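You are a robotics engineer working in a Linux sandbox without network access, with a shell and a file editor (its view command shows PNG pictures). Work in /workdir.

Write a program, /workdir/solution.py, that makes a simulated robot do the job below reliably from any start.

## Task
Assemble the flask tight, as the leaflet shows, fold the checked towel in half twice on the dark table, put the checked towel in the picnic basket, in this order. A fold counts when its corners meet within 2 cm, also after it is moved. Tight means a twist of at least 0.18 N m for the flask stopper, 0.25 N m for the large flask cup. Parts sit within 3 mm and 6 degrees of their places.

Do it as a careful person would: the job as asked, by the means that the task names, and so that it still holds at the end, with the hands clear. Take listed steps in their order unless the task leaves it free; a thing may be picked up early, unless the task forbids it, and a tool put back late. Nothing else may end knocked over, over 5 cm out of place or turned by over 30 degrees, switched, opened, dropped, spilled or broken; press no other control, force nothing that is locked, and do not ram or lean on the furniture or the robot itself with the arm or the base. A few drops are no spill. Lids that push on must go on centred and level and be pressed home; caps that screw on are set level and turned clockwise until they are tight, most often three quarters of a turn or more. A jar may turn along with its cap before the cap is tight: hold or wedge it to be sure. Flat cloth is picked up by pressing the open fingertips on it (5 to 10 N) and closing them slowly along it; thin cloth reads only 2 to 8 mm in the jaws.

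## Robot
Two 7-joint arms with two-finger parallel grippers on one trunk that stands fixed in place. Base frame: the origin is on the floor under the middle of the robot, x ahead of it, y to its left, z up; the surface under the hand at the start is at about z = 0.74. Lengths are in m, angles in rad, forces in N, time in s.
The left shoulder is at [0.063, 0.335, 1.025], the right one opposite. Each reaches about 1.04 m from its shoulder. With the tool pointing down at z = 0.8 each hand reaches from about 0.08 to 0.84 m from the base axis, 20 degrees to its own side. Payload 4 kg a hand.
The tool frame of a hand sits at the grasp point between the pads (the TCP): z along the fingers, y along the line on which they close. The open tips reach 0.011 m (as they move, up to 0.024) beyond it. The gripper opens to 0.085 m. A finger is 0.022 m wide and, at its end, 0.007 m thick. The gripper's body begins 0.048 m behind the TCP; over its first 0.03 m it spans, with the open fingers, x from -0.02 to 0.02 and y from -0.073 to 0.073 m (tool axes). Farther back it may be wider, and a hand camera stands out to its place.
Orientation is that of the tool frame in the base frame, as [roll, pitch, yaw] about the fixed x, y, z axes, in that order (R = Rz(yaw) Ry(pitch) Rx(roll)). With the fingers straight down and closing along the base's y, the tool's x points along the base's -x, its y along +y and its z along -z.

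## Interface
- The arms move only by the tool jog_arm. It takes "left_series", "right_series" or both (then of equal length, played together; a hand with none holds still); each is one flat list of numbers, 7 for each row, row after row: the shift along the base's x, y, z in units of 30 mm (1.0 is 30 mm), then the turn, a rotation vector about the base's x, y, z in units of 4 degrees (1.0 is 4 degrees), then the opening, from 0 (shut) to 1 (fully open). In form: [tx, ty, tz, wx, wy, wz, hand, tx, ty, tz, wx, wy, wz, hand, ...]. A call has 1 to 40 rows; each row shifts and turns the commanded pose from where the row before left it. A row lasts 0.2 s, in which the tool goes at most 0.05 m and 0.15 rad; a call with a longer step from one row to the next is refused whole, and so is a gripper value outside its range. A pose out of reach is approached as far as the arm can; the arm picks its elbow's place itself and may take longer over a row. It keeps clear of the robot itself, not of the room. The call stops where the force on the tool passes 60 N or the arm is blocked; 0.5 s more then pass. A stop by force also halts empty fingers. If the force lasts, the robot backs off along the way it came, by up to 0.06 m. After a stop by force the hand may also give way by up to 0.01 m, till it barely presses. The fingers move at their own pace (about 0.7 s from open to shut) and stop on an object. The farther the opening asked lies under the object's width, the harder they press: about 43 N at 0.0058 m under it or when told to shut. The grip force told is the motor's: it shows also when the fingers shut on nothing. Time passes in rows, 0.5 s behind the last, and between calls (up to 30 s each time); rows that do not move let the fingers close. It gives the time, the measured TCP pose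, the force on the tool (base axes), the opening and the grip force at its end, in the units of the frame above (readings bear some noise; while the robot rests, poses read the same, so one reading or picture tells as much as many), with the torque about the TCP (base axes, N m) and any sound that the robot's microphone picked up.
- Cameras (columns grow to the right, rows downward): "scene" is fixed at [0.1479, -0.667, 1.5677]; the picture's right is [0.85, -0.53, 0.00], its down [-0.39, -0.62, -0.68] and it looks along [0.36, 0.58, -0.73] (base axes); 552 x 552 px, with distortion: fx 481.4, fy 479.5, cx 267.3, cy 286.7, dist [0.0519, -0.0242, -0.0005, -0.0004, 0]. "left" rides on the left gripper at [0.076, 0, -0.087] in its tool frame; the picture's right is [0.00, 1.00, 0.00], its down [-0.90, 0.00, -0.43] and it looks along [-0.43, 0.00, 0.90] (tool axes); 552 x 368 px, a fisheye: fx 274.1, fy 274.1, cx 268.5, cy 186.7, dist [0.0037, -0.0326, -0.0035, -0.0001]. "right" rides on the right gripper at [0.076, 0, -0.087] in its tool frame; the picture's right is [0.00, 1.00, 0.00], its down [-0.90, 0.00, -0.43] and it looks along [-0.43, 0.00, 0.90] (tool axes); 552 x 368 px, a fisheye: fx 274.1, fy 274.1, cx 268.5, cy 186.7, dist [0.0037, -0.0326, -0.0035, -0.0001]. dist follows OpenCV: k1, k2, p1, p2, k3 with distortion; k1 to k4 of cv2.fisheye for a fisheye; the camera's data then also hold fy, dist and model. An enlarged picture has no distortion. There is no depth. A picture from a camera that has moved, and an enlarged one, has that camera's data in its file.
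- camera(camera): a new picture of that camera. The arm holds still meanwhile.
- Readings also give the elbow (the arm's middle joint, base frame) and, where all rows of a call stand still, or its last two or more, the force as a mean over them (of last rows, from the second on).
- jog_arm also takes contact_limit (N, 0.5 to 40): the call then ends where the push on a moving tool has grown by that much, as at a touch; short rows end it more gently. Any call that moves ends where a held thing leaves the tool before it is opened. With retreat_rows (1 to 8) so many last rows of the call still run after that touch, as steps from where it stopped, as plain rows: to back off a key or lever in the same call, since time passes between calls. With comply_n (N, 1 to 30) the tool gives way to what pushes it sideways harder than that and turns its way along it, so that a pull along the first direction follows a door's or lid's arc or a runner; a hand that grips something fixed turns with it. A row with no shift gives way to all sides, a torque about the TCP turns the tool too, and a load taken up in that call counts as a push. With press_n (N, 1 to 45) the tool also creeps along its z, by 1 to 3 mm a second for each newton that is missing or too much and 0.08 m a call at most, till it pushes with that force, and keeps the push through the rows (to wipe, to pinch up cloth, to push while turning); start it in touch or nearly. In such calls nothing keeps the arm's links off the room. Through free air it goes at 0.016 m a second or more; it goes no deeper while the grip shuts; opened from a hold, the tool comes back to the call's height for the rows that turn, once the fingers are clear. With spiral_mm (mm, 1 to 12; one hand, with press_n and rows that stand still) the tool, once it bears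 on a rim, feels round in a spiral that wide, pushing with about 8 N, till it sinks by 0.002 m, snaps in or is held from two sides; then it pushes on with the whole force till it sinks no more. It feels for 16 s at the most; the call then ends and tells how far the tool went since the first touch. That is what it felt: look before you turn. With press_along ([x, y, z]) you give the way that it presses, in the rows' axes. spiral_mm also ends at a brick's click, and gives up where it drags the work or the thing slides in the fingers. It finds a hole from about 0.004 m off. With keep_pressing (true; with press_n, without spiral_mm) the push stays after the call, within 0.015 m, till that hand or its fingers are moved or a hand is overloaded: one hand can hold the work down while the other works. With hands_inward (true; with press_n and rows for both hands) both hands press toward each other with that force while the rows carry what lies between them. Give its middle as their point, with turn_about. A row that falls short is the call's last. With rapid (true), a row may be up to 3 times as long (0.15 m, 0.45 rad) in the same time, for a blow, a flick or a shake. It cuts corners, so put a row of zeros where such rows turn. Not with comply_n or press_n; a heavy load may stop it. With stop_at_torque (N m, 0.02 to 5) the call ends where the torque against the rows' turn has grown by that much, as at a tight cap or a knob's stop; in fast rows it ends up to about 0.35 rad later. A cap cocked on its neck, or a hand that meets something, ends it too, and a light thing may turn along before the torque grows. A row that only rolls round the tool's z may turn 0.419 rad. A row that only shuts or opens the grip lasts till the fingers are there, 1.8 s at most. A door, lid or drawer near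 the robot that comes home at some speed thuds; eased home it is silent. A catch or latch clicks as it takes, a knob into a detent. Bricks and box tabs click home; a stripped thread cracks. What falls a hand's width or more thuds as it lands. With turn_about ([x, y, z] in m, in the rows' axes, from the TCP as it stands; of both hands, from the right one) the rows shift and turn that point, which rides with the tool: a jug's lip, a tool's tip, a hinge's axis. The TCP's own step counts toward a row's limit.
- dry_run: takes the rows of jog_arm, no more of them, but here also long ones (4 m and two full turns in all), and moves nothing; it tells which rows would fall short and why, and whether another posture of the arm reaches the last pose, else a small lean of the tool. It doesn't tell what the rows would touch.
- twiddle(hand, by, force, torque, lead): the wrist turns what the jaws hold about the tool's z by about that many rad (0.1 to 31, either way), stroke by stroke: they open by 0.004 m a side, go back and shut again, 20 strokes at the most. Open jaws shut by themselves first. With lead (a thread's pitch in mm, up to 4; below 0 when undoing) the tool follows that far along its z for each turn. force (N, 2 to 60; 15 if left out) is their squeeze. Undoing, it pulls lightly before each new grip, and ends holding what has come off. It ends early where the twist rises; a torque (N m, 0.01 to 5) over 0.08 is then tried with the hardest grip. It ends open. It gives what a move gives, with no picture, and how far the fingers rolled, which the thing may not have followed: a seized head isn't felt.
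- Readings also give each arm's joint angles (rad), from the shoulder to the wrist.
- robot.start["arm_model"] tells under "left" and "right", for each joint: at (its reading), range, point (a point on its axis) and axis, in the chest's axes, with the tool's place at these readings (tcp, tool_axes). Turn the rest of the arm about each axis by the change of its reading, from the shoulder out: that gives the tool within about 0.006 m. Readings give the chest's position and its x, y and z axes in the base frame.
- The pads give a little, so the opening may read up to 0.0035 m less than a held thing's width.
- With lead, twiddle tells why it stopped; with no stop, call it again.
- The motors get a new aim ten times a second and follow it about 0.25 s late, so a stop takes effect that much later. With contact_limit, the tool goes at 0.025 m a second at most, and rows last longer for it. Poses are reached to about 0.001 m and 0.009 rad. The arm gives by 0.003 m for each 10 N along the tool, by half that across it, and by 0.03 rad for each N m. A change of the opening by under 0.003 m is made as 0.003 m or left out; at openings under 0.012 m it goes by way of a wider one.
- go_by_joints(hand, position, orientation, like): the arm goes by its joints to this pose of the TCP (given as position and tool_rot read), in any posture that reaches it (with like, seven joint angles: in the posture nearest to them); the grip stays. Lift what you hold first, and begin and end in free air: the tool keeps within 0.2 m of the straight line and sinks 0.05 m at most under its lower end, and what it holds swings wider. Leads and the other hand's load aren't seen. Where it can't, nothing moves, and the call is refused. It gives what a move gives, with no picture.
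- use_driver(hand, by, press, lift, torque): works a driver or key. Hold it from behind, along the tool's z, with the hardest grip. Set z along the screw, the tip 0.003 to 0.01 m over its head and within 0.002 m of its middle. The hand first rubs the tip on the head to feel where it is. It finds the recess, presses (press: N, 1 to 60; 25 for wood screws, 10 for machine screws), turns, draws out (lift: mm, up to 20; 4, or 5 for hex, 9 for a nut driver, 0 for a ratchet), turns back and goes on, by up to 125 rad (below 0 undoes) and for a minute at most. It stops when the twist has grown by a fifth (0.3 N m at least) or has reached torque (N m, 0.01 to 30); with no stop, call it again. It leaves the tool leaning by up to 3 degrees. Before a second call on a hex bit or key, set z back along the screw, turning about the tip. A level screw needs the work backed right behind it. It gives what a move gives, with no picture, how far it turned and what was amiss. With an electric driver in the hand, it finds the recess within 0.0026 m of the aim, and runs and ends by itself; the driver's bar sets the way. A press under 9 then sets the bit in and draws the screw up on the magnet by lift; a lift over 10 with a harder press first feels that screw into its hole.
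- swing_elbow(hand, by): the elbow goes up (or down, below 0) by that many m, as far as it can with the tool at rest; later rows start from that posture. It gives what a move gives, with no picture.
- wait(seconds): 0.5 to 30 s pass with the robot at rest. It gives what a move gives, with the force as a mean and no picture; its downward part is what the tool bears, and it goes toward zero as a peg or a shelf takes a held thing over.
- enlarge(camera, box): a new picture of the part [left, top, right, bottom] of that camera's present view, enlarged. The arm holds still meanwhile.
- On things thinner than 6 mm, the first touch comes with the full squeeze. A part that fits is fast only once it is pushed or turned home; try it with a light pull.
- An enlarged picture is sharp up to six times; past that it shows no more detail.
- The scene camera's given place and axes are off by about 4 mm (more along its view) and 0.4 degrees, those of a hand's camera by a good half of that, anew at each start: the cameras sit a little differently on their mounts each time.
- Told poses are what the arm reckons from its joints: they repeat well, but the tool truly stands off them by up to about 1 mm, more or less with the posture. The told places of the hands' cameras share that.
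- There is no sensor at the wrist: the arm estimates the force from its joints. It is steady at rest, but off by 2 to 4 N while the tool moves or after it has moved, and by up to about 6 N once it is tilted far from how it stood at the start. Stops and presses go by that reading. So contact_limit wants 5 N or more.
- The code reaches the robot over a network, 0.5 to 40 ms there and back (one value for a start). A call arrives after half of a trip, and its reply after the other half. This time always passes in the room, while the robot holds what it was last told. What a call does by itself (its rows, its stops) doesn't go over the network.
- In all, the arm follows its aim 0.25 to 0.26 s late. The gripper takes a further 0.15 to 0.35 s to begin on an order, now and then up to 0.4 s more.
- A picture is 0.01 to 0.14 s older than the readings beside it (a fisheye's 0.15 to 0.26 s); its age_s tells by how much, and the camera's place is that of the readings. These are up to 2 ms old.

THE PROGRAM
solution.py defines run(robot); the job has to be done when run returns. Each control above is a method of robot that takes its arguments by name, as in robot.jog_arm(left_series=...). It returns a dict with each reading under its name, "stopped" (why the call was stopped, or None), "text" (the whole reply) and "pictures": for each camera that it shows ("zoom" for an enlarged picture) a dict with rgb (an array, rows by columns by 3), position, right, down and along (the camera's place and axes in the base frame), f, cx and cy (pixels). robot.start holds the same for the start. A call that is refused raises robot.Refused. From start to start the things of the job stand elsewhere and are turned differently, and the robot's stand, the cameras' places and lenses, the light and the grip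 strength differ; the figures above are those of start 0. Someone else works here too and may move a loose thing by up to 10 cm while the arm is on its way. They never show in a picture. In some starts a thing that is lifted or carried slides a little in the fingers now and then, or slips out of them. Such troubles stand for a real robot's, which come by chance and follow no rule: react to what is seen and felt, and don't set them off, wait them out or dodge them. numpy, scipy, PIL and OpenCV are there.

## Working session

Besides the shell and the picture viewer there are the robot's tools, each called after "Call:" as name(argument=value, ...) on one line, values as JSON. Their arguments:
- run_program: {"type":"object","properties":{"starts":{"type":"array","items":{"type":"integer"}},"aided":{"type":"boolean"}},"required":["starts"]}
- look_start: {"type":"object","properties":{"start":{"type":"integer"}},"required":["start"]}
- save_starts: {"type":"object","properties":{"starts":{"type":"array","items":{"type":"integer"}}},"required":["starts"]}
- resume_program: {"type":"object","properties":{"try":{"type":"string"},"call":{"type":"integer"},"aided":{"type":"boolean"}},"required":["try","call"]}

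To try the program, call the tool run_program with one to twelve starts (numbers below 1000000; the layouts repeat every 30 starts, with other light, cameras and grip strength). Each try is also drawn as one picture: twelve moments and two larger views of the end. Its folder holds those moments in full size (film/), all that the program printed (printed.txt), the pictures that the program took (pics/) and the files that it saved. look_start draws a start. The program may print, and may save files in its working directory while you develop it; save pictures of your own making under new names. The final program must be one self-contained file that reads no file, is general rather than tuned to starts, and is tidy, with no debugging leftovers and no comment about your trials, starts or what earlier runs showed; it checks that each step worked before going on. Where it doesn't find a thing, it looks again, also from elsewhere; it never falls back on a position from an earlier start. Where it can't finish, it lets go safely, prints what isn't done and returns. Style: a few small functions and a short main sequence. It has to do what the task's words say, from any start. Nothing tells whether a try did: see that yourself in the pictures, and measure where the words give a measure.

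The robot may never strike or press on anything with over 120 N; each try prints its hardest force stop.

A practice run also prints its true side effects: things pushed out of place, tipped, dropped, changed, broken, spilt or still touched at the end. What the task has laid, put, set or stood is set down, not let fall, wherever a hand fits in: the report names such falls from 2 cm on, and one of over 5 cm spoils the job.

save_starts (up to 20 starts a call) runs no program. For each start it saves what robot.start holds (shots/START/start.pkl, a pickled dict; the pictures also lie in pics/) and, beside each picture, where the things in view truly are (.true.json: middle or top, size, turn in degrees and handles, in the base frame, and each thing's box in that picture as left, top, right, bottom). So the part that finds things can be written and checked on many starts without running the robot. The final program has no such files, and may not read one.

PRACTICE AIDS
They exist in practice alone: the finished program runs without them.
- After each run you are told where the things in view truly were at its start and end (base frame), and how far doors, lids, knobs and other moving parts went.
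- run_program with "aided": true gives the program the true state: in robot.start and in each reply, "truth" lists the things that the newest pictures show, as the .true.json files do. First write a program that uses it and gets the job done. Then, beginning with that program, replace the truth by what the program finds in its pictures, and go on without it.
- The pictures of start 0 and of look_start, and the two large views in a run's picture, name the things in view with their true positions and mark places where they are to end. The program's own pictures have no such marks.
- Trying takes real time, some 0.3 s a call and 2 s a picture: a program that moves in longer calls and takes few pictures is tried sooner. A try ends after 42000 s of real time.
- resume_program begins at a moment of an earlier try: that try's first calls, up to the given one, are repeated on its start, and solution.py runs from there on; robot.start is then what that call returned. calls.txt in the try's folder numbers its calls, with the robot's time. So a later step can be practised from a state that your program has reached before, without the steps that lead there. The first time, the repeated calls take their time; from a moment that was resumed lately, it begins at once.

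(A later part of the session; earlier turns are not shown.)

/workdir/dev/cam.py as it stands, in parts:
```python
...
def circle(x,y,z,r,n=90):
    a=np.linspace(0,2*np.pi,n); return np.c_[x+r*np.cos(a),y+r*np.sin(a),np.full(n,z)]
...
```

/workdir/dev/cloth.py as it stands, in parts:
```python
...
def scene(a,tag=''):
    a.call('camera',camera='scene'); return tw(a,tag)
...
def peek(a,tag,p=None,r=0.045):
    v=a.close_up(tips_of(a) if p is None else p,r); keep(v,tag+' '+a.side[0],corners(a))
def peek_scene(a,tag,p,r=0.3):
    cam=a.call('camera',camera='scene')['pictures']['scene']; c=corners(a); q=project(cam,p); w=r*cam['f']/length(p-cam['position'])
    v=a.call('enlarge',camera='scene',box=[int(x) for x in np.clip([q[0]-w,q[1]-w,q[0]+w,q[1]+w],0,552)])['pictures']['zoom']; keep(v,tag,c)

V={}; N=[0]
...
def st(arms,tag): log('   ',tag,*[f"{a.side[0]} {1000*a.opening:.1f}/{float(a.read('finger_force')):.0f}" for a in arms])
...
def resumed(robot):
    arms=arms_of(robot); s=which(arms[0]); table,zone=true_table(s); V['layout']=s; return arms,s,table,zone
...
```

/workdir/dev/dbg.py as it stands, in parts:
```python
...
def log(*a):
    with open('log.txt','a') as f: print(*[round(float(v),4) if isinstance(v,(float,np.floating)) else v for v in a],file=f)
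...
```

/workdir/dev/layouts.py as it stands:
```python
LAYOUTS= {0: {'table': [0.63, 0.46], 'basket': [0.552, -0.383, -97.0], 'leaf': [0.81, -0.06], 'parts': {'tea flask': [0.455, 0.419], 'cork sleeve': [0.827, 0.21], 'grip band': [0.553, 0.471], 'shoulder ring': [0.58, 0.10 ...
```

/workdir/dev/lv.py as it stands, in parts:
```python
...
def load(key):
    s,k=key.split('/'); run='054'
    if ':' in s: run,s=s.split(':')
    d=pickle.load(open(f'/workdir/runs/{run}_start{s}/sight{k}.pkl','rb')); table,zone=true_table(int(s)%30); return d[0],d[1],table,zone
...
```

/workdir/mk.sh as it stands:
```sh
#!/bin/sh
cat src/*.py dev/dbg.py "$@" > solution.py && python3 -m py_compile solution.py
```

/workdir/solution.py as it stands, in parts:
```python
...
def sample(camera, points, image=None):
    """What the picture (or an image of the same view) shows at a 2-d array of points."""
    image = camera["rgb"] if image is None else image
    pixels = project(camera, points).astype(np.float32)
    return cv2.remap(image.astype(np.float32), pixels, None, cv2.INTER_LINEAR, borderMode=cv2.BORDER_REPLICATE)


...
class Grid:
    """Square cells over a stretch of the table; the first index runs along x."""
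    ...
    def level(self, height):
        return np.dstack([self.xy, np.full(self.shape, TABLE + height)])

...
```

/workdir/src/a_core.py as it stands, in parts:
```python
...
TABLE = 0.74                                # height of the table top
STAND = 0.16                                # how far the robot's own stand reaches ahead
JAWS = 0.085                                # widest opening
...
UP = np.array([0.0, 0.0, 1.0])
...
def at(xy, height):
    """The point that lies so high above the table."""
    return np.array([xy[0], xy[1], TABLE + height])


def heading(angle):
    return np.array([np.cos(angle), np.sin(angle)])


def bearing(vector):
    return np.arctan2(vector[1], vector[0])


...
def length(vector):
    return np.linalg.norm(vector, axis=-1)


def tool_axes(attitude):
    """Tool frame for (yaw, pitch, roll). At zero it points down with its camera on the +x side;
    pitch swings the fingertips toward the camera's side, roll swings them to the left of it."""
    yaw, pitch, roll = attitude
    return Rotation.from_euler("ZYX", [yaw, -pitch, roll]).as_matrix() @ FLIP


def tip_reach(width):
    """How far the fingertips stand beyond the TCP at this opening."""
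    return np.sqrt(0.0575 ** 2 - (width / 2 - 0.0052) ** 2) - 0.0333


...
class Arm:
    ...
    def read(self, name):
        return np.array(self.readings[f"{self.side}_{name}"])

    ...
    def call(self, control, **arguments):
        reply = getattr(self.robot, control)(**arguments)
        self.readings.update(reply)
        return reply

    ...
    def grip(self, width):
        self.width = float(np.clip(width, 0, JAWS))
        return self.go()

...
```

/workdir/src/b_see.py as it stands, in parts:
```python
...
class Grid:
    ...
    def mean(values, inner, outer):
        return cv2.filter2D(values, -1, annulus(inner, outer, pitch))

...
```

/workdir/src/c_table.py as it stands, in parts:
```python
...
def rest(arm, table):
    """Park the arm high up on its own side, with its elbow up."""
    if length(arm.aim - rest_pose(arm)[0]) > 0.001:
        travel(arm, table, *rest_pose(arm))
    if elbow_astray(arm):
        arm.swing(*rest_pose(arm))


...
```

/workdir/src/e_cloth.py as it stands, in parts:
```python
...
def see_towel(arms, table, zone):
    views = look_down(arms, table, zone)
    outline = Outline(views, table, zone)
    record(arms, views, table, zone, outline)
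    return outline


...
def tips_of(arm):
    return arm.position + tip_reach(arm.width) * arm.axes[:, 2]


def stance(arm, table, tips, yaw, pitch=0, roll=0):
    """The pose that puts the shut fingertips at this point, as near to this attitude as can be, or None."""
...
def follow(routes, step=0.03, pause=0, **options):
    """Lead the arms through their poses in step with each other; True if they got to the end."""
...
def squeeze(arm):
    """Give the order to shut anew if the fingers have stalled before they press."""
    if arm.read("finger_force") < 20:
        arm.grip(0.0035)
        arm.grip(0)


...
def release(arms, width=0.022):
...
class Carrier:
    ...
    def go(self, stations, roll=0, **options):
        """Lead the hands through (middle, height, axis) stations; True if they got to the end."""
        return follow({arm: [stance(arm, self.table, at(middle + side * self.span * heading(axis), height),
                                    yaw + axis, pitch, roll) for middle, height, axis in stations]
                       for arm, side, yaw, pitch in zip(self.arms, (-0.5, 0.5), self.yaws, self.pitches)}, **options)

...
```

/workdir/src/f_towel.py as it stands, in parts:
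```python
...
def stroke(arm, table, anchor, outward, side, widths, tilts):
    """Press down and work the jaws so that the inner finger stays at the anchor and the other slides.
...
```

View /tmp/m.png

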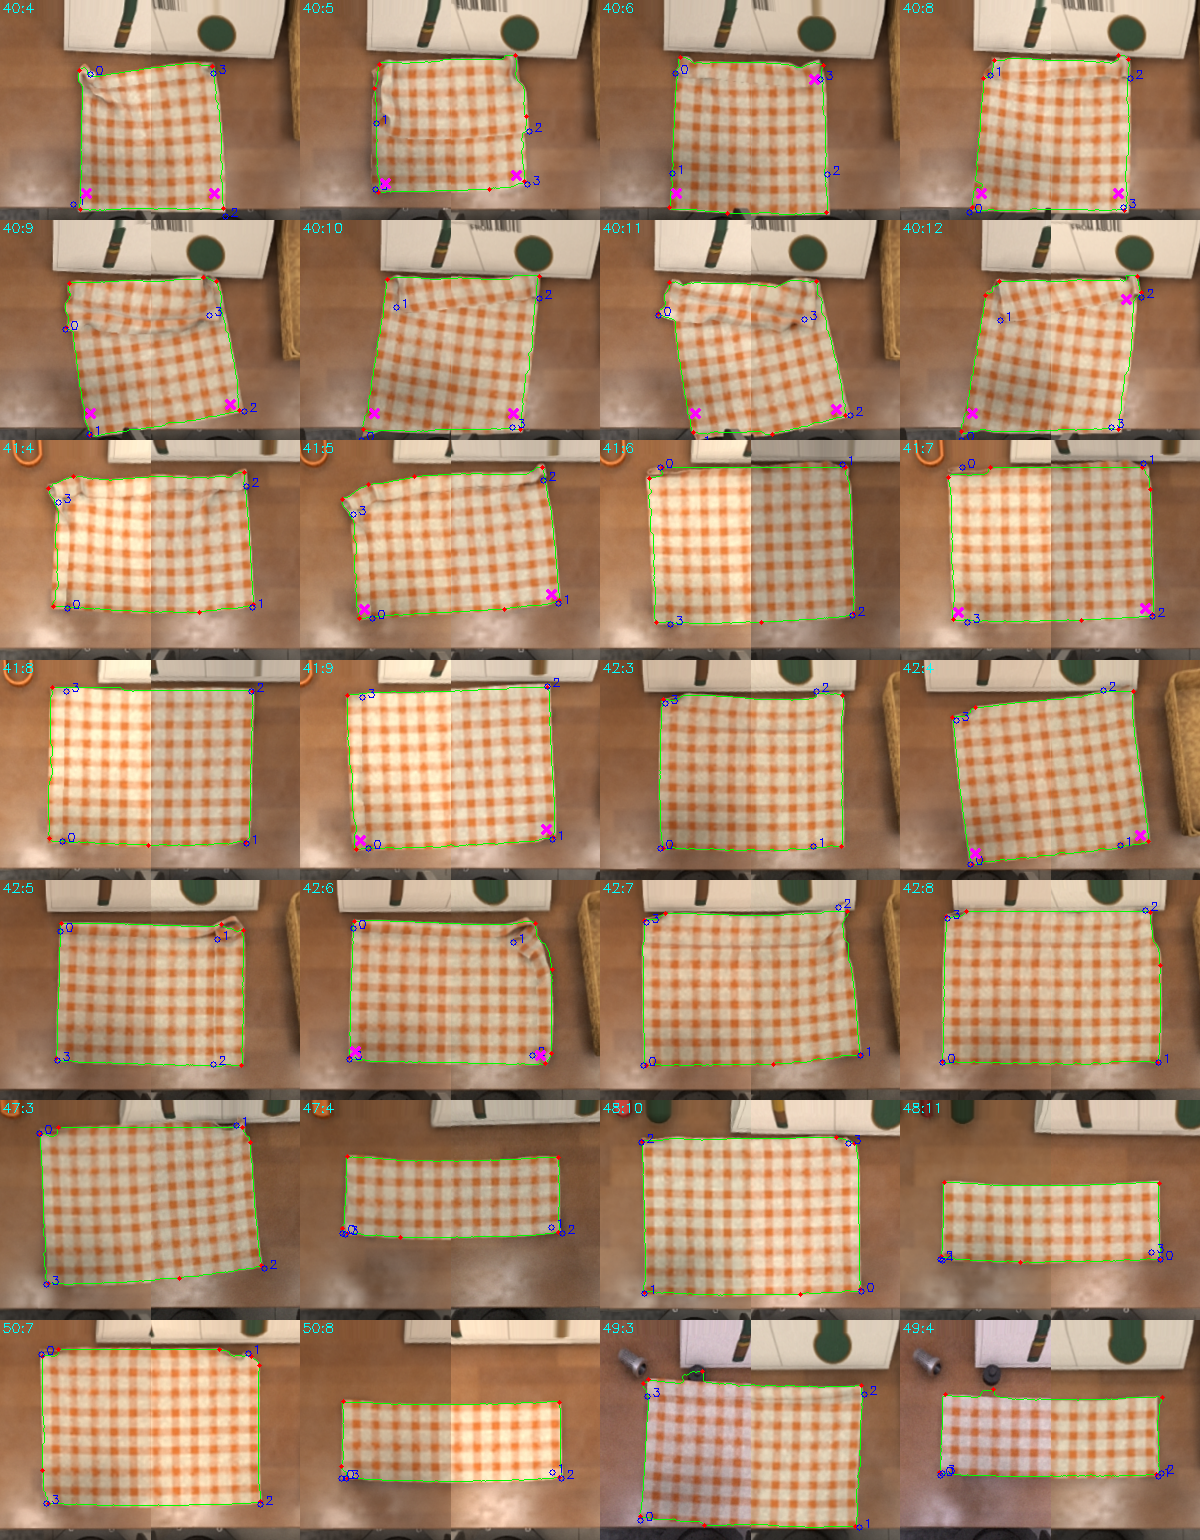

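```bash
cd /workdir; cat > dev/signed.py <<'EOF'
import glob,sys,re,json,numpy as np
for d in sorted(glob.glob(f'/workdir/runs/{sys.argv[1]}_start*'),key=lambda d:int(d.split('start')[1])):
    L=open(d+'/log.txt').read().split('\n'); R=[np.array(json.loads(re.search(r'\[\[.*\]\]',l)[0])) for l in L if l.startswith('RESULT') and '[[' in l]
    w=[l.strip() for l in L if 'widths' in l][-1:]
    print(d.split('start')[1],[l for l in L if l.startswith('layout')][0][:26],*w)
    for k,c in enumerate(R[:int(sys.argv[2])]):
        if k==0:
            o=np.argsort(-c[:,1]); out=[]
            for p in (o[:2],o[2:]):
                b,t=sorted(p,key=lambda i:c[i,2]); out.append(f'bot{b}{c[b].tolist()} top-bot{(c[t]-c[b]).tolist()}')
            print('    F1',*out)
        else:
            o=np.argsort(c[:,2],kind='stable'); print('    R%d'%k,c[o[0]].tolist(),*[f'{i}:{(c[i]-c[o[0]]).tolist()}' for i in o])
EOF
python3 dev/signed.py 069 2; grep -h widths runs/069_start4[12]/log.txt | head -30 | cut -c1-80
```

```text
40 layout 10 [0.58, 0.61] Zon widths [0.204 0.296 0.   ] depths [0.021 0.199 0.067] [7, 20]
41 layout 11 [0.58, 0.41] Zon widths [0.404 0.408 0.408] depths [0.296 0.301 0.296] [7, 5]
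42 layout 12 [0.53, 0.46] Zon widths [0.434 0.434 0.432] depths [0.302 0.306 0.294] [1, 3]
    F1 bot0[418, 222, 1] top-bot[4, -2, 0] bot2[422, -214, 3] top-bot[-6, 4, 4]
    R1 [327, -105, 1] 0:[0, 0, 0] 1:[13, -6, 0] 2:[5, -3, 0] 3:[1, 4, 0]
43 layout 13 [0.63, 0.56] Zon widths [0.426 0.423 0.421] depths [0.264 0.279 0.276] [0, 5]
    F1 bot3[440, 315, 8] top-bot[7, 6, 1] bot1[447, -114, 1] top-bot[-4, -2, 1]
    R1 [433, -20, 2] 2:[0, 0, 0] 1:[-8, 6, 1] 0:[-8, -2, 8] 3:[-3, -5, 8]
44 layout 14 [0.58, 0.51] Zon widths [0.431 0.431 0.43 ] depths [0.31  0.312 0.308] [0, 2]
    F1 bot3[424, 229, 1] top-bot[-7, -1, 5] bot1[419, -206, 1] top-bot[5, -3, 0]
    R1 [394, -118, 1] 1:[0, 0, 0] 2:[-4, 1, 1] 3:[-12, 3, 1] 0:[-8, 0, 10]
45 layout 15 [0.63, 0.36] Zon widths [0.437 0.432 0.428] depths [0.314 0.313 0.312] [5, 6]
    F1 bot3[441, 213, 2] top-bot[5, 3, 1] bot1[448, -218, 1] top-bot[-4, -2, 1]
    R1 [411, -103, 1] 1:[0, 0, 0] 2:[9, -10, 0] 0:[1, -7, 5] 3:[4, -11, 5]
46 layout 16 [0.53, 0.36] Zon widths [0.432 0.429 0.428] depths [0.288 0.278 0.281] [5, 4]
    F1 bot0[420, 222, 1] top-bot[-4, -6, 0] bot1[422, -214, 1] top-bot[-4, -2, 1]
    R1 [340, -131, 1] 2:[0, 0, 0] 0:[-9, 4, 1] 1:[-7, 9, 1] 3:[-3, 2, 1]
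47 layout 17 [0.53, 0.36] Zon widths [0.433 0.426 0.423] depths [0.286 0.308 0.301] [7, 6]
    F1 bot0[422, 219, 1] top-bot[-2, -5, 1] bot2[422, -220, 9] top-bot[11, 22, 1]
    R1 [336, -125, 1] 2:[0, 0, 0] 0:[-9, 0, 1] 1:[6, 21, 1] 3:[-7, 4, 4]
48 layout 18 [0.58, 0.31] Zon widths [0.43  0.432 0.432] depths [0.309 0.314 0.306] [0, 4]
    F1 bot2[420, 222, 1] top-bot[-2, -5, 1] bot0[419, -219, 4] top-bot[14, 18, 3]
    R1 [361, -110, 2] 2:[0, 0, 0] 0:[12, -6, 1] 3:[15, 19, 1] 1:[2, 1, 4]
49 layout 19 [0.53, 0.36] Zon widths [0.433 0.432 0.429] depths [0.282 0.28  0.277] [3, 4]
    F1 bot3[381, 215, 1] top-bot[-3, 4, 1] bot2[381, -222, 1] top-bot[-5, 6, 4]
    R1 [343, -119, 1] 0:[0, 0, 0] 1:[-15, 39, 0] 2:[-31, 43, 0] 3:[1, 4, 0]
50 layout 20 [0.58, 0.41] Zon widths [0.434 0.431 0.434] depths [0.297 0.314 0.31 ] [10, 3]
    F1 bot0[421, 222, 1] top-bot[0, -11, 8] bot2[422, -219, 1] top-bot[11, 19, 8]
    R1 [368, -86, 3] 1:[0, 0, 0] 2:[1, -22, 3] 0:[-12, -18, 7] 3:[-1, -15, 21]
53 layout 23 [0.58, 0.41] Zon widths [0.433 0.433 0.434] depths [0.259 0.282 0.278] [7, 9]
    F1 bot0[423, 221, 1] top-bot[-1, -9, 2] bot2[415, -214, 1] top-bot[9, -2, 0]
    R1 [389, -125, 4] 2:[0, 0, 0] 0:[-15, 7, 1] 1:[-17, 16, 2] 3:[-6, 11, 4]
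    widths [0.148 0.184 0.115] depths [0.112 0.243 0.151] [12, 42]
    widths [0.144 0.228 0.151] depths [0.07  0.181 0.15 ] [46, 34]
    widths [0.176 0.261 0.   ] depths [0.042 0.145 0.267] [1, -3]
    widths [0.184 0.318 0.394] depths [0.123 0.223 0.059] [61, 18]
    widths [0.396 0.387 0.38 ] depths [0.267 0.272 0.258] [4, 6]
    widths [0.407 0.4   0.4  ] depths [0.27  0.277 0.258] [3, 6]
    widths [0.401 0.399 0.402] depths [0.301 0.311 0.311] [5, 8]
    widths [0.402 0.402 0.401] depths [0.301 0.308 0.293] [4, 7]
    widths [0.402 0.402 0.404] depths [0.306 0.312 0.31 ] [8, 10]
    widths [0.4   0.404 0.406] depths [0.306 0.312 0.312] [2, 8]
    widths [0.403 0.402 0.406] depths [0.3   0.307 0.301] [4, 4]
    widths [0.406 0.406 0.404] depths [0.301 0.306 0.294] [3, 4]
    widths [0.4   0.402 0.406] depths [0.303 0.31  0.31 ] [5, 16]
    widths [0.401 0.402 0.403] depths [0.302 0.314 0.311] [4, 13]
    widths [0.402 0.402 0.408] depths [0.296 0.3   0.292] [3, 3]
    widths [0.404 0.408 0.408] depths [0.296 0.301 0.296] [7, 5]
    widths [0.146 0.181 0.072] depths [0.095 0.223 0.174] [6, 40]
    widths [0.331 0.318 0.112] depths [0.089 0.185 0.249] [2, 28]
    widths [0.366 0.348 0.323] depths [0.197 0.26  0.258] [6, 6]
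    widths [0.366 0.368 0.364] depths [0.308 0.306 0.3  ] [7, 4]
    widths [0.363 0.363 0.361] depths [0.309 0.311 0.298] [4, 5]
    widths [0.372 0.372 0.37 ] depths [0.275 0.281 0.278] [6, 3]
    widths [0.404 0.404 0.398] depths [0.265 0.28  0.282] [6, 11]
    widths [0.43  0.425 0.412] depths [0.29  0.3   0.298] [4, 4]
    widths [0.434 0.434 0.432] depths [0.302 0.306 0.294] [1, 3]
```

```bash
cd /workdir; cat > /tmp/t.py <<'EOF'
import pickle,glob,sys,os,cv2
sys.path.insert(0,'/workdir'); os.chdir('/tmp')
import solution as S, numpy as np
rows=[]
for s,k,i in ((47,3,1),(48,10,3),(50,7,1),(44,4,None)):
    r=[]
    for kk in (k,k+1):
        views,c,lay,zone=pickle.load(open(f'/workdir/runs/069_start{s}/sight{kk}.pkl','rb'))
        if i is None: i=int(np.argmax(c[:,0]-c[:,1]))
        print(s,kk,np.round((c-[0,0,.74])*1000).astype(int).tolist())
        for v in (views[1],views[3]):
            g=S.Grid(c[i,:2]-0.07,c[i,:2]+0.07,0.0005); im=S.sample(v,g.level(0.003))[::-1,::-1,::-1].astype(np.uint8).copy()
            for j,p in enumerate(c):
                q=(np.array(g.shape)-1-(p[:2]-g.low)/g.pitch)[::-1].astype(int); cv2.circle(im,tuple(int(a) for a in q),3,(255,0,0),1); cv2.putText(im,str(j),(int(q[0])+4,int(q[1])),0,0.4,(255,0,0),1)
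            r.append(cv2.resize(im,(280,280)))
    rows.append(np.hstack(r))
cv2.imwrite('/tmp/m.png',np.vstack(rows))
EOF
python3 /tmp/t.py
```

```text
47 3 [[621, 204, 16], [638, -191, 7], [352, -247, 1], [319, 190, 1]]
47 4 [[422, 219, 1], [433, -198, 10], [422, -220, 9], [420, 214, 2]]
48 10 [[355, -228, 1], [351, 206, 1], [653, 212, 17], [650, -202, 1]]
48 11 [[419, -219, 4], [418, 217, 2], [420, 222, 1], [433, -201, 7]]
50 7 [[669, 206, 16], [670, -208, 1], [369, -232, 1], [371, 196, 7]]
50 8 [[421, 222, 1], [433, -200, 9], [422, -219, 1], [421, 211, 9]]
44 4 [[373, 232, 5], [373, -204, 1], [673, -207, 16], [673, 228, 17]]
44 5 [[417, 228, 6], [419, -206, 1], [424, -209, 1], [424, 229, 1]]
```

View /tmp/m.png

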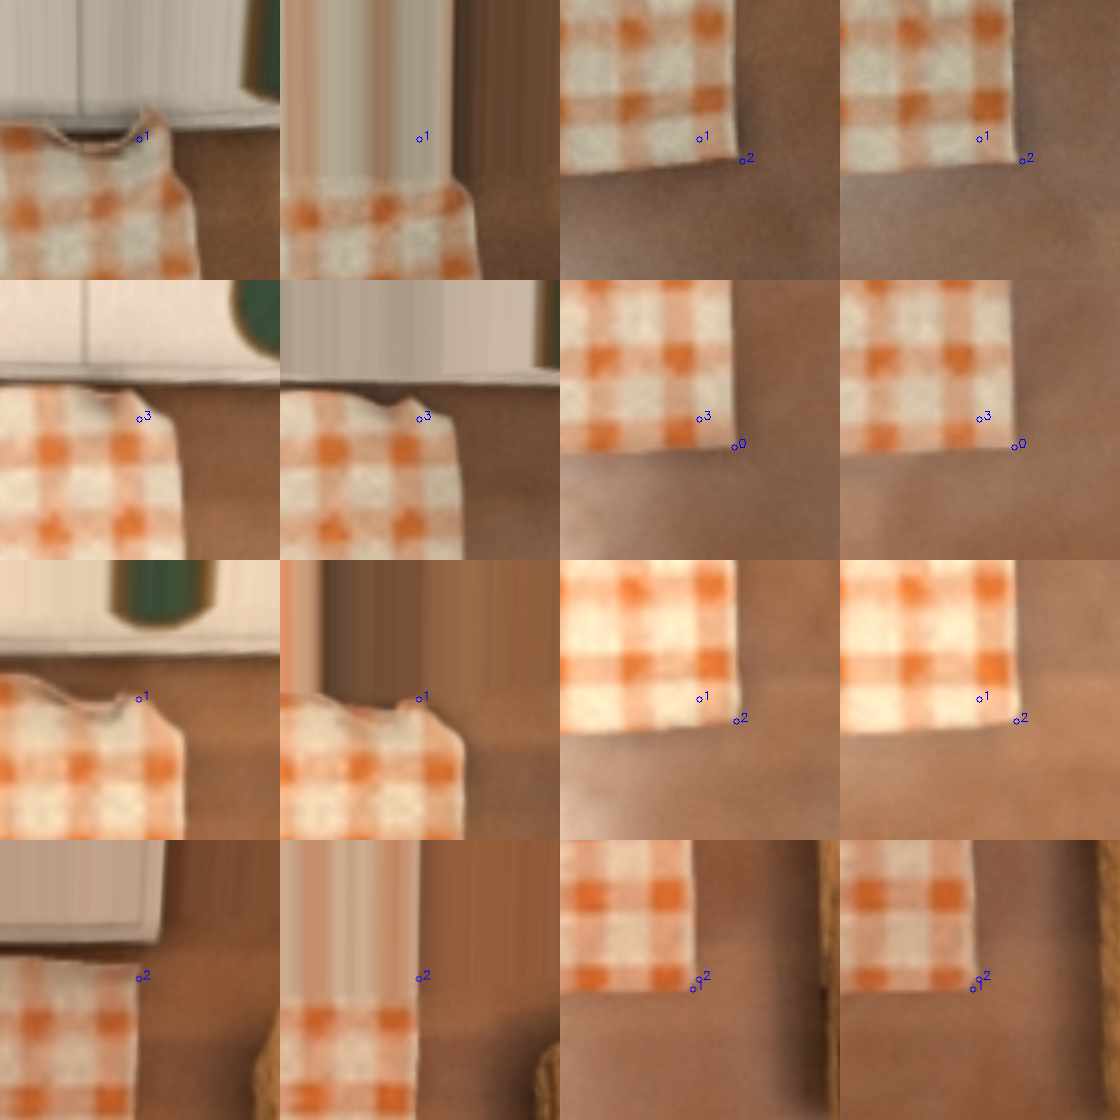

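```bash
cd /workdir; tail -32 runs/069_start44/calls.txt | cut -c1-110
cat > dev/x27.py <<'EOF'
def signed(a,tag):
    c=np.round((scene(a,tag)-TABLE*UP)*1000).astype(int); d=c[:,None]-c; log('  ==',tag,'gap',int(length(d).max()),(c-c.mean(0)).round().astype(int).tolist())
def run(robot):
    arms,s,table,zone=resumed(robot); L,R=arms; front=table.front; signed(L,'start')
    for depth,rise in ((0.061,0),(0.036,1),(0.045,0),(0.036,1)):
        o=see_towel(arms,table,zone); rest(L,table)
        edge=o.edge(o.centre,o.ahead); hems=o.edge(o.centre,-o.ahead)
        widths=np.append(np.arange(depth+0.012,0.002,-0.004),0)
        tilts=np.arcsin(0.005/(np.maximum(widths,0.008)+0.007))
        if rise: tilts=np.interp(widths,[0.006,0.02,depth-0.004,depth+0.002],[-0.1,-0.25,0,0.08])
        stroke(R,table,edge-depth*o.ahead,o.ahead,-1,widths,tilts); yaw=bearing(o.ahead)-np.pi/2
        squeeze(R); peek(R,'scoop %d'%(1000*depth),r=0.06)
        r=length(tips_of(R)[:2]-hems)
        follow({R:[stance(R,table,at(hems+r*np.cos(a)*o.ahead,0.004+r*np.sin(a)+h),yaw) for a,h in((0.15,0),(0.5,0),(0.9,0),(1.2,0.01),(1.3,0.07))]},step=0.02,pause=2)
        signed(R,'hang'); peek_scene(R,'hang',tips_of(R)-0.1*UP,0.17)
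        hang=0.2; before=max(front-0.07,(front+STAND)/2); end=front+0.235
        st_=[(before,hang+0.03),(before,0.42*hang),(front-0.02,0.36*hang),(front+0.06,0.05),(end-0.03,0.026),(end,0.006)]
        P=[stance(R,table,at((x,zone.y),z),-np.pi/2) for x,z in st_]
        follow({R:P[:1]},pause=4); follow({R:P[1:]})
        signed(R,'laid'); peek_scene(R,'laid',at((front+0.15,zone.y),0),0.17)
        release([R]); rest(R,table); signed(R,'end'); peek_scene(R,'end',at((front+0.15,zone.y),0),0.17)
EOF
./mk.sh dev/layouts.py dev/cloth.py dev/x27.py
```

```text
203 399.6 s jog_arm
204 401.2 s jog_arm
205 405.5 s jog_arm
206 405.5 s camera
207 405.6 s camera
208 407.5 s jog_arm
209 407.5 s camera
210 407.6 s camera
211 410.3 s go_by_joints
212 410.9 s camera
213 411.0 s camera
214 411.0 s enlarge
215 414.0 s jog_arm
216 415.8 s go_by_joints
217 419.6 s jog_arm
218 421.1 s jog_arm
219 426.8 s jog_arm
220 430.6 s jog_arm
221 430.6 s camera
222 430.7 s camera
223 430.7 s enlarge
224 437.1 s jog_arm
225 441.0 s jog_arm
226 441.1 s camera
227 441.1 s camera
228 441.1 s enlarge
229 442.3 s jog_arm
230 443.6 s jog_arm
231 449.1 s jog_arm
232 449.1 s camera
233 449.1 s camera
234 449.1 s enlarge
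```

Call:
resume_program(try="069_start44", call=214, aided=true)

```text
start 44: the program ran to its end; ended at 594 s after 125 calls; force stops 0; side effects: none; picture: runs/070_start44/film.png
truly, at the start (base frame, m): tea flask middle [0.593, 0.175, 0.821], turned -14.0 degrees; cork sleeve middle [0.474, 0.526, 0.77], turned -84.0 degrees; grip band middle [0.498, 0.15, 0.749], turned -60.0 degrees; shoulder ring middle [0.421, 0.246, 0.745], turned -30.0 degrees; leaf infuser middle [0.582, 0.416, 0.765], turned 172.0 degrees; stopper seal middle [0.395, 0.48, 0.746], turned 55.0 degrees; small flask cup middle [0.667, 0.425, 0.764], turned -128.0 degrees; flask stopper middle [0.615, 0.553, 0.751], turned -94.0 degrees; large flask cup middle [0.526, 0.335, 0.771], turned -72.0 degrees; checked towel middle [0.529, -0.058, 0.763], its own corners [[0.532, -0.036, 0.741], [0.606, -0.103, 0.781], [0.504, -0.086, 0.81], [0.49, 0.063, 0.741]], 26% lying open; dark table top [0.58, 0.51, 0.74], turned -90.0 degrees; picnic basket top [0.499, -0.373, 0.745], turned -88.0 degrees; flask leaflet middle [0.766, -0.007, 0.883], turned -90.0 degrees; picnic basket middle [0.499, -0.373, 0.767], turned -88.0 degrees
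truly, at the end (base frame, m): tea flask middle [0.789, 0.591, 0.821], turned 4.0 degrees; cork sleeve middle [0.474, 0.526, 0.77], turned -84.0 degrees; grip band middle [0.79, 0.38, 0.749], turned 35.0 degrees; shoulder ring middle [0.791, 0.449, 0.745], turned 64.0 degrees; leaf infuser middle [0.582, 0.416, 0.765], turned 172.0 degrees; stopper seal middle [0.395, 0.48, 0.746], turned 55.0 degrees; small flask cup middle [0.667, 0.425, 0.764], turned -128.0 degrees; flask stopper middle [0.615, 0.553, 0.751], turned -94.0 degrees; large flask cup middle [0.79, 0.52, 0.771], turned 18.0 degrees; checked towel middle [0.467, 0.008, 0.744], its own corners [[0.445, -0.114, 0.748], [0.318, -0.03, 0.746], [0.363, -0.09, 0.743], [0.392, -0.08, 0.743]], 32% lying open; dark table top [0.58, 0.51, 0.74], turned -90.0 degrees; picnic basket top [0.499, -0.373, 0.745], turned -88.0 degrees; picnic basket middle [0.499, -0.373, 0.767], turned -88.0 degrees; yellow vented lid middle [0.415, 0.69, 0.75], turned -90.0 degrees; red airlock middle [0.63, 0.643, 0.778], turned -90.0 degrees; airlock bell middle [0.51, 0.7, 0.755], turned -90.0 degrees
```

```bash
cd /workdir; grep -E '==|stroked|!!' runs/070_start44/log.txt | cut -c1-150
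```

```text
  == start gap 12 [[-2, -1, 7], [6, -1, -3], [2, 0, -2], [-6, 2, -2]]
    stroked r 8.0/16
  == hang gap 56 [[-17, -12, 22], [19, 0, -20], [-8, 1, -2], [6, 12, 2]]
  == laid gap 38 [[13, -3, 4], [-22, 12, -2], [5, -16, 0], [3, 8, -2]]
  == end gap 39 [[13, -3, 5], [-22, 12, -1], [5, -17, -1], [3, 7, -2]]
    stroked r 4.5/12
  == hang gap 99 [[-25, -26, 39], [9, 33, -34], [5, 4, -20], [10, -10, 15]]
  == laid gap 101 [[40, -34, 3], [-34, 36, 0], [-20, 5, -1], [12, -8, -3]]
  == end gap 101 [[40, -34, 3], [-34, 36, 0], [-20, 6, -1], [13, -8, -3]]
    stroked r 7.2/35
  == hang gap 139 [[-24, -39, 58], [22, 35, -50], [2, 9, -22], [0, -6, 13]]
  == laid gap 126 [[51, -37, 2], [-48, 41, 2], [-18, 1, -2], [14, -4, -3]]
  == end gap 124 [[50, -37, 2], [-47, 41, 2], [-18, 1, -2], [14, -4, -3]]
    stroked r 3.5/16
  == hang gap 148 [[-38, -22, 62], [25, 37, -60], [6, -9, -18], [6, -6, 16]]
  == laid gap 153 [[67, -35, 2], [-62, 48, 2], [-16, -12, -2], [12, -1, -1]]
  == end gap 152 [[66, -36, 3], [-62, 48, 1], [-16, -12, -2], [12, -2, -2]]
```

View /workdir/runs/070_start44/peek.png

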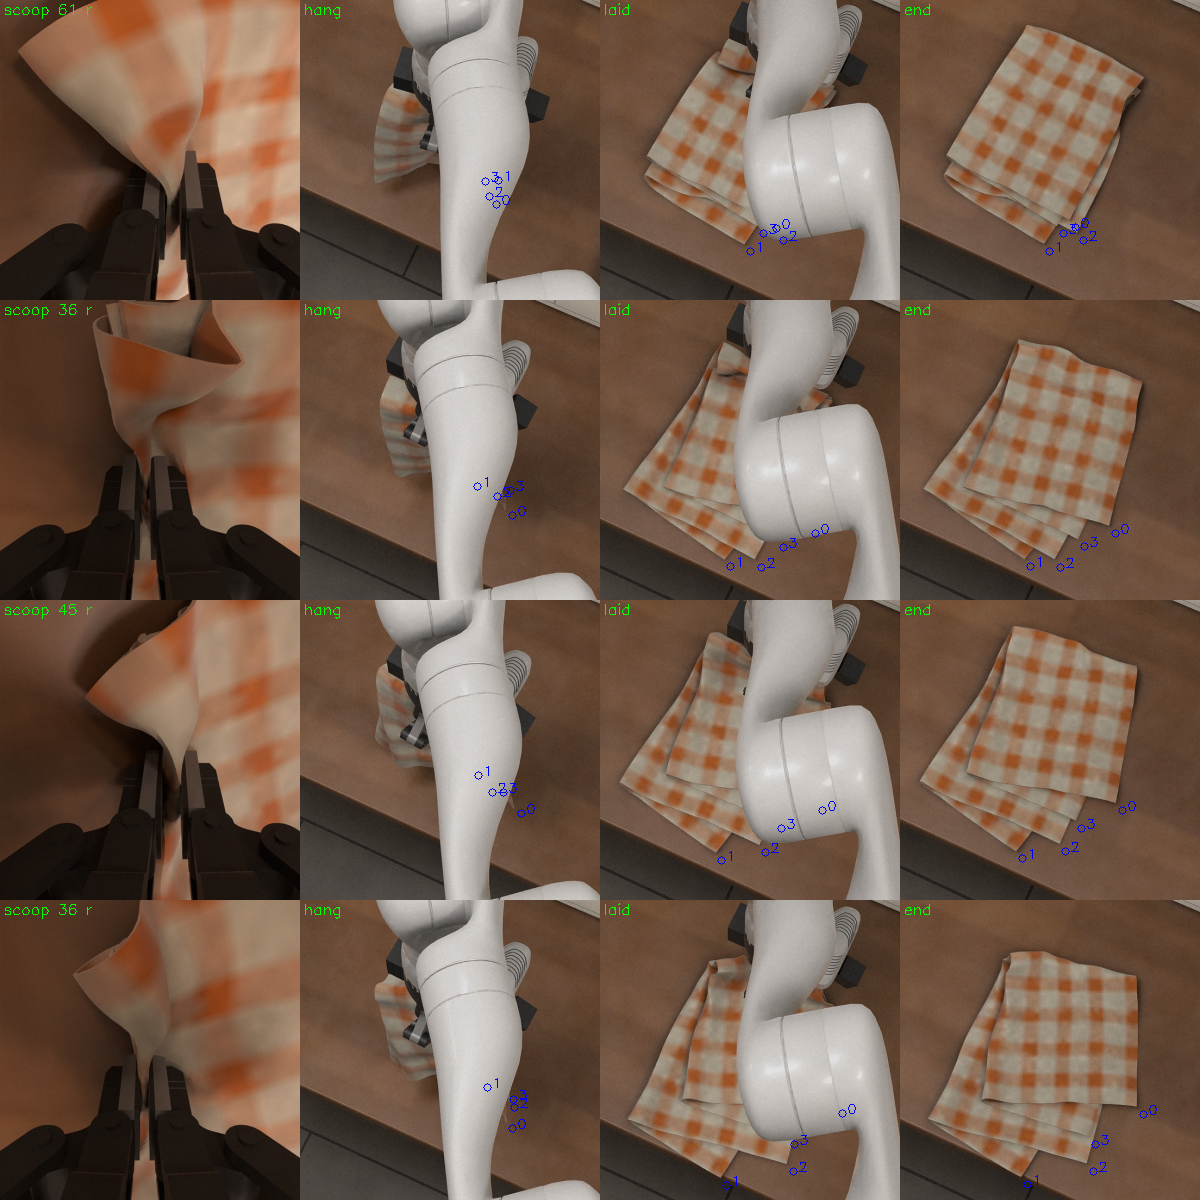

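```bash
cd /workdir; cat dev/x23.py; cat dev/x24.py 2>/dev/null | head -40; python3 - <<'EOF'
exec(open('/workdir/dev/layouts.py').read())
import collections
print(collections.Counter(round(v['table'][0]-0.26,2) for v in LAYOUTS.values()))
print(sorted((round(v['table'][0]-0.26,2),round(v['table'][1],2),s) for s,v in LAYOUTS.items()))
EOF
python3 - <<'EOF'
import cv2,numpy as np
ims=[cv2.imread(f'/workdir/shots/{s}/pics/000_scene.png') for s in (29,16,13)]
print([None if i is None else i.shape for i in ims])
if all(i is not None for i in ims): cv2.imwrite('/tmp/m.png',np.hstack(ims))
EOF
ls shots/29 shots/29/pics
```

```text
def finger_pose(tip, attitude, width, side):
    """The pose that puts one finger's tip (side: along the tool's y) at this point."""
    return tip - tool_axes(attitude) @ [0, side * width / 2, tip_reach(width)], np.array(attitude, float)
def shove(arm, table, outline, overhang):
    far = outline.edge(outline.centre, outline.ahead)
    goal = np.array([table.front - overhang + LONG / 2 + 0.008, far[1]])
    arm.width = JAWS
    poses = [(at(xy + out * heading(a), h + 0.005) - tip_reach(JAWS) * tool_axes([a, 0.5, 0])[:, 2], np.array([a, 0.5, 0])) for xy, out, a, h in
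             ((far, 0.035, bearing(outline.ahead), 0.08), (far, 0.035, bearing(outline.ahead), 0.002), (far, 0.014, bearing(outline.ahead), 0.002), (goal, 0.013, 0, 0.002), (goal, 0.035, 0, 0.004), (goal, 0.04, 0, 0.1))]
    follow({arm: poses[:2]}); follow({arm: poses[2:4]}, step=0.008); peek_scene(arm,'pushed',at(outline.centre-[0.06,0],0),0.17); follow({arm: poses[4:]})
def clamp(arm, table, y):
    roll = np.interp(table.front, [0.22, 0.32], [0.55, 0.85])
    attitude = [np.pi / 2, 0, -roll]
    way = [finger_pose(at((table.front - out, y), height), attitude, 0.05, -1) for out, height in ((0.045, 0.1), (0.04, 0.0), (0.03, -0.015), (0.012, -0.018), (0.008, 0.002))]
    arm.width = 0.05
    ok=follow({arm: way[:1]}) and follow({arm: way[1:]}, step=0.012, pause=1); peek_scene(arm,'under',at((table.front,y),0),0.08)
    if not ok: raise Failure('x')
    widths = [0.04, 0.03, 0.02, 0.012, 0.006, 0, 0]
    poses = [finger_pose(at((table.front - 0.004, y), 0.004), attitude, max(w, 0.004), -1) for w in widths]
    arm.call('jog_arm', right_series=arm.rows(poses, widths)); arm.width = 0; arm.aim, arm.attitude = poses[-1]
    arm.grip(0); st([arm],'clamped'); peek_scene(arm,'clamped',at((table.front,y),0),0.08)
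    return roll
def run(robot):
    arms,s,table,zone=resumed(robot); L,R=arms; b=LAYOUTS[s]['basket']; centre,angle=np.array(b[:2]),np.radians(b[2]+90)
    o=see_towel(arms,table,zone); rest(L,table)
    shove(R,table,o,0.073); rel(arms,'shoved'); o=see_towel(arms,table,zone); rest(L,table)
    y=o.edge(o.centre,-o.left)[1]; c=corners(R); log('right edge',y); y=c[:,1].mean()+0.03
    roll=clamp(R,table,y); rel(arms,'clamped')
    tips=tips_of(R)[:2]; B=0.42
    follow({R:[stance(R,table,at(tips+d*heading(B),h),np.pi/2+t*B,-t*B,-r*roll) for d,h,t,r in ((0.005,0.04,0,0.9),(0.05,0.14,0.5,0.4),(0.11,0.22,1,0),(0.11,0.28,1,0))]},pause=2)
    rel(arms,'lifted'); peek_scene(R,'lifted',tips_of(R)-0.11*UP,0.17)
    end=centre+0.085*heading(angle)+0.045*heading(angle+np.pi/2); go=heading(angle+B)
    way=[stance(R,table,at(end-d*go,h),angle-np.pi/2+t*B,-t*B,r) for d,h,t,r in ((0.28,0.28,1,0),(0.28,0.22,1,0),(0.22,0.19,1,0),(0.11,0.12,0.7,-0.1),(0.04,0.06,0.3,-0.3),(0,0.015,0,-0.5))]
    follow({R:way[:2]},pause=2); peek_scene(R,'rim',tips_of(R)-0.1*UP,0.17)
    follow({R:way[2:4]},step=0.02); peek_scene(R,'comb',at(centre,0.03),0.2)
    follow({R:way[4:]},step=0.02); rel(arms,'laid'); peek_scene(R,'laid',at(centre,0.03),0.2)
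    release([R],0.03)
    R.go(at(centre+[-0.05,0.0],0.25),(angle,0.2,0),pause=2); peek(R,'end',at(centre,0.01),0.16); gaps(L)
def finger_pose(tip, attitude, width, side):
    return tip - tool_axes(attitude) @ [0, side * width / 2, tip_reach(width)], np.array(attitude, float)
def run(robot):
    arms=L,R=arms_of(robot); get_ready(arms)
    R.width=0.04; R.swing(np.array([0.3,0.05,0.9]),np.array([np.pi/2,0,-0.5])); R.go(pause=3)
    first=True
    for turn in (0,-0.6,-1.2):
      for roll in (0.4,0.6,0.8,1.0):
        out=[]
        for x in (0.21,0.26,0.31):
            low=None
            for h in (-0.03,-0.015,0,0.015,0.03):
                p=finger_pose(at((x,0.02),h),[np.pi/2+turn,0,-roll],0.04,-1)
                r=robot.dry_run(right_series=R.rows([p]))
                if first: log(r['text'][:400]); first=False
                if 'short' not in r['text'] and 'meet' not in r['text']: low=h; break
                last=r['text']
            out.append(low)
        log(turn,roll,out)
    log(last[:400])
Counter({0.32: 15, 0.27: 8, 0.37: 5, 0.42: 1, 0.22: 1})
[(0.22, 0.21, 29), (0.27, 0.16, 1), (0.27, 0.36, 16), (0.27, 0.36, 17), (0.27, 0.36, 19), (0.27, 0.36, 25), (0.27, 0.36, 26), (0.27, 0.46, 3), (0.27, 0.46, 12), (0.32, 0.01, 21), (0.32, 0.31, 18), (0.32, 0.31, 28), (0.32, 0.41, 2), (0.32, 0.41, 4), (0.32, 0.41, 6), (0.32, 0.41, 9), (0.32, 0.41, 11), (0.32, 0.41, 20), (0.32, 0.41, 23), (0.32, 0.41, 24), (0.32, 0.51, 5), (0.32, 0.51, 8), (0.32, 0.51, 14), (0.32, 0.61, 10), (0.37, 0.36, 15), (0.37, 0.46, 0), (0.37, 0.46, 7), (0.37, 0.46, 27), (0.37, 0.56, 13), (0.42, 0.31, 22)]
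[(552, 552, 3), (552, 552, 3), (552, 552, 3)]
shots/29:
pics
start.pkl

shots/29/pics:
000_left.json
000_left.png
000_left.true.json
000_right.json
000_right.png
000_right.true.json
000_scene.json
000_scene.png
000_scene.true.json
```

View /tmp/m.png

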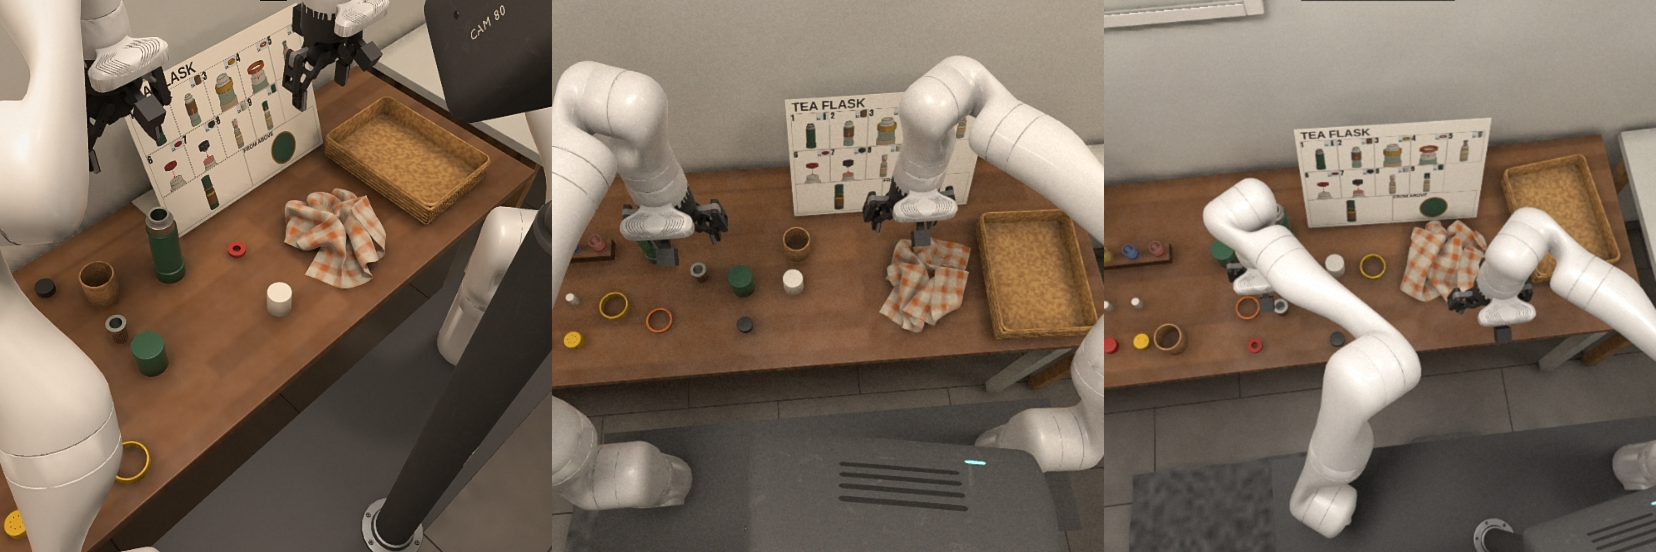

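```bash
cd /workdir; grep -v '^ *$' runs/064_start3/log.txt | sed -n '1,40p' | grep -E '^(0|-)' ; cat > dev/x28.py <<'EOF'
def signed(a,tag):
    c=np.round((scene(a,tag)-TABLE*UP)*1000).astype(int); d=c[:,None]-c; log('  ==',tag,'gap',int(length(d).max()),(c-[1000*V['front'],c[:,1].mean(),0]).round().astype(int).tolist()); return c/1000
def finger_pose(tip, attitude, width, side):
    return tip - tool_axes(attitude) @ [0, side * width / 2, tip_reach(width)], np.array(attitude, float)
def run(robot):
    arms,s,table,zone=resumed(robot); L,R=arms; V['front']=front=table.front; signed(L,'start')
    b=LAYOUTS[s]['basket']; centre,angle=np.array(b[:2]),np.radians(b[2]+90)
    o=see_towel(arms,table,zone); rest(R,table)
    far=o.edge(o.centre,o.ahead); a=bearing(o.ahead); L.width=JAWS
    P=lambda xy,a,h:(at(xy,h+0.005)-tip_reach(JAWS)*tool_axes([a,0.5,0])[:,2],np.array([a,0.5,0]))
    follow({L:[P(far+0.035*o.ahead,a,0.08),P(far+0.035*o.ahead,a,0.002)]})
    xy=far+0.014*o.ahead; follow({L:[P(xy,a,0.002)]},step=0.008)
    xy=xy-[0.045,0]; follow({L:[P(xy,0,0.002)]},step=0.008); signed(L,'ruck')
    x0=scene(L)[:,0].min()-front; moved=0
    for goal in (0.01,-0.015,-0.022,-0.029):
        xy=xy-[x0-goal,0]; x0=goal; follow({L:[P(xy,0,0.002)]},step=0.008,pause=1); c=signed(L,'push %d'%(1000*goal))
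    peek_scene(L,'pushed',at((front+0.08,o.centre[1]),0),0.17)
    follow({L:[P(xy+[0.025,0],0,0.004),P(xy+[0.03,0],0,0.12)]}); rest(L,table); c=signed(L,'free')
    y=c[:,1].mean()+0.05; roll=0.7; att=[np.pi/2,0,-roll]; w=R.width=0.072
    way=[finger_pose(at((front-out,y),h),att,w,-1) for out,h in ((0.05,0.1),(0.045,0.0),(0.035,-0.034),(0.005,-0.036),(0.006,-0.025),(0.01,-0.01),(0.008,0.003))]
    follow({R:way[:1]}); follow({R:way[1:4]},step=0.012,pause=1); peek(R,'below',at((front,y),0),0.06)
    follow({R:way[4:]},step=0.01,pause=1); peek(R,'under',at((front,y),0),0.06); peek_scene(R,'under',at((front,y),0),0.09)
    widths=[0.06,0.05,0.04,0.03,0.02,0.012,0.006,0,0]
    poses=[finger_pose(at((front-0.008,y),0.004),att,max(w,0.004),-1) for w in widths]
    R.call('jog_arm',right_series=R.rows(poses,widths)); R.width=0; R.aim,R.attitude=poses[-1]
    R.grip(0); squeeze(R); st([R],'clamped'); peek(R,'clamped',r=0.06); signed(R,'clamped')
    tips=tips_of(R)[:2]; B=0.26
    follow({R:[stance(R,table,at(tips+d*heading(B),h),np.pi/2+t*B,-t*B,-r*roll) for d,h,t,r in ((0.005,0.04,0,0.9),(0.05,0.14,0.5,0.4),(0.11,0.22,1,0),(0.11,0.28,1,0))]},pause=2)
    signed(R,'lifted'); peek_scene(R,'lifted',tips_of(R)-0.11*UP,0.17)
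    end=centre+0.07*heading(angle)+0.025*heading(angle+np.pi/2); go=heading(angle+B)
    way=[stance(R,table,at(end-d*go,h),angle-np.pi/2+t*B,-t*B,r) for d,h,t,r in ((0.26,0.28,1,0),(0.26,0.22,1,0),(0.2,0.19,1,0),(0.1,0.12,0.7,-0.1),(0.04,0.06,0.3,-0.3),(0,0.02,0,-0.45))]
    follow({R:way[:2]},pause=2); peek_scene(R,'rim',tips_of(R)-0.1*UP,0.17)
    follow({R:way[2:4]},step=0.02); peek_scene(R,'comb',at(centre,0.03),0.2)
    follow({R:way[4:]},step=0.02); signed(R,'laid'); peek_scene(R,'laid',at(centre,0.03),0.2)
    release([R],0.03)
    R.go(at(centre+[-0.05,0.0],0.25),(angle,0.2,0),pause=2); peek(R,'end',at(centre,0.01),0.16); signed(R,'end')
EOF
./mk.sh dev/layouts.py dev/cloth.py dev/x28.py
```

```text
0 0.4 [-0.03, -0.03, -0.03]
0 0.6 [-0.015, -0.03, -0.03]
0 0.8 [None, -0.015, -0.03]
0 1.0 [None, None, -0.03]
-0.6 0.4 [-0.03, -0.03, -0.03]
-0.6 0.6 [-0.015, -0.03, -0.03]
-0.6 0.8 [0, -0.03, -0.03]
-0.6 1.0 [0.015, -0.015, -0.03]
-1.2 0.4 [-0.03, -0.03, -0.03]
-1.2 0.6 [-0.03, -0.03, -0.03]
-1.2 0.8 [-0.03, -0.03, -0.03]
-1.2 1.0 [None, -0.03, -0.03]
```

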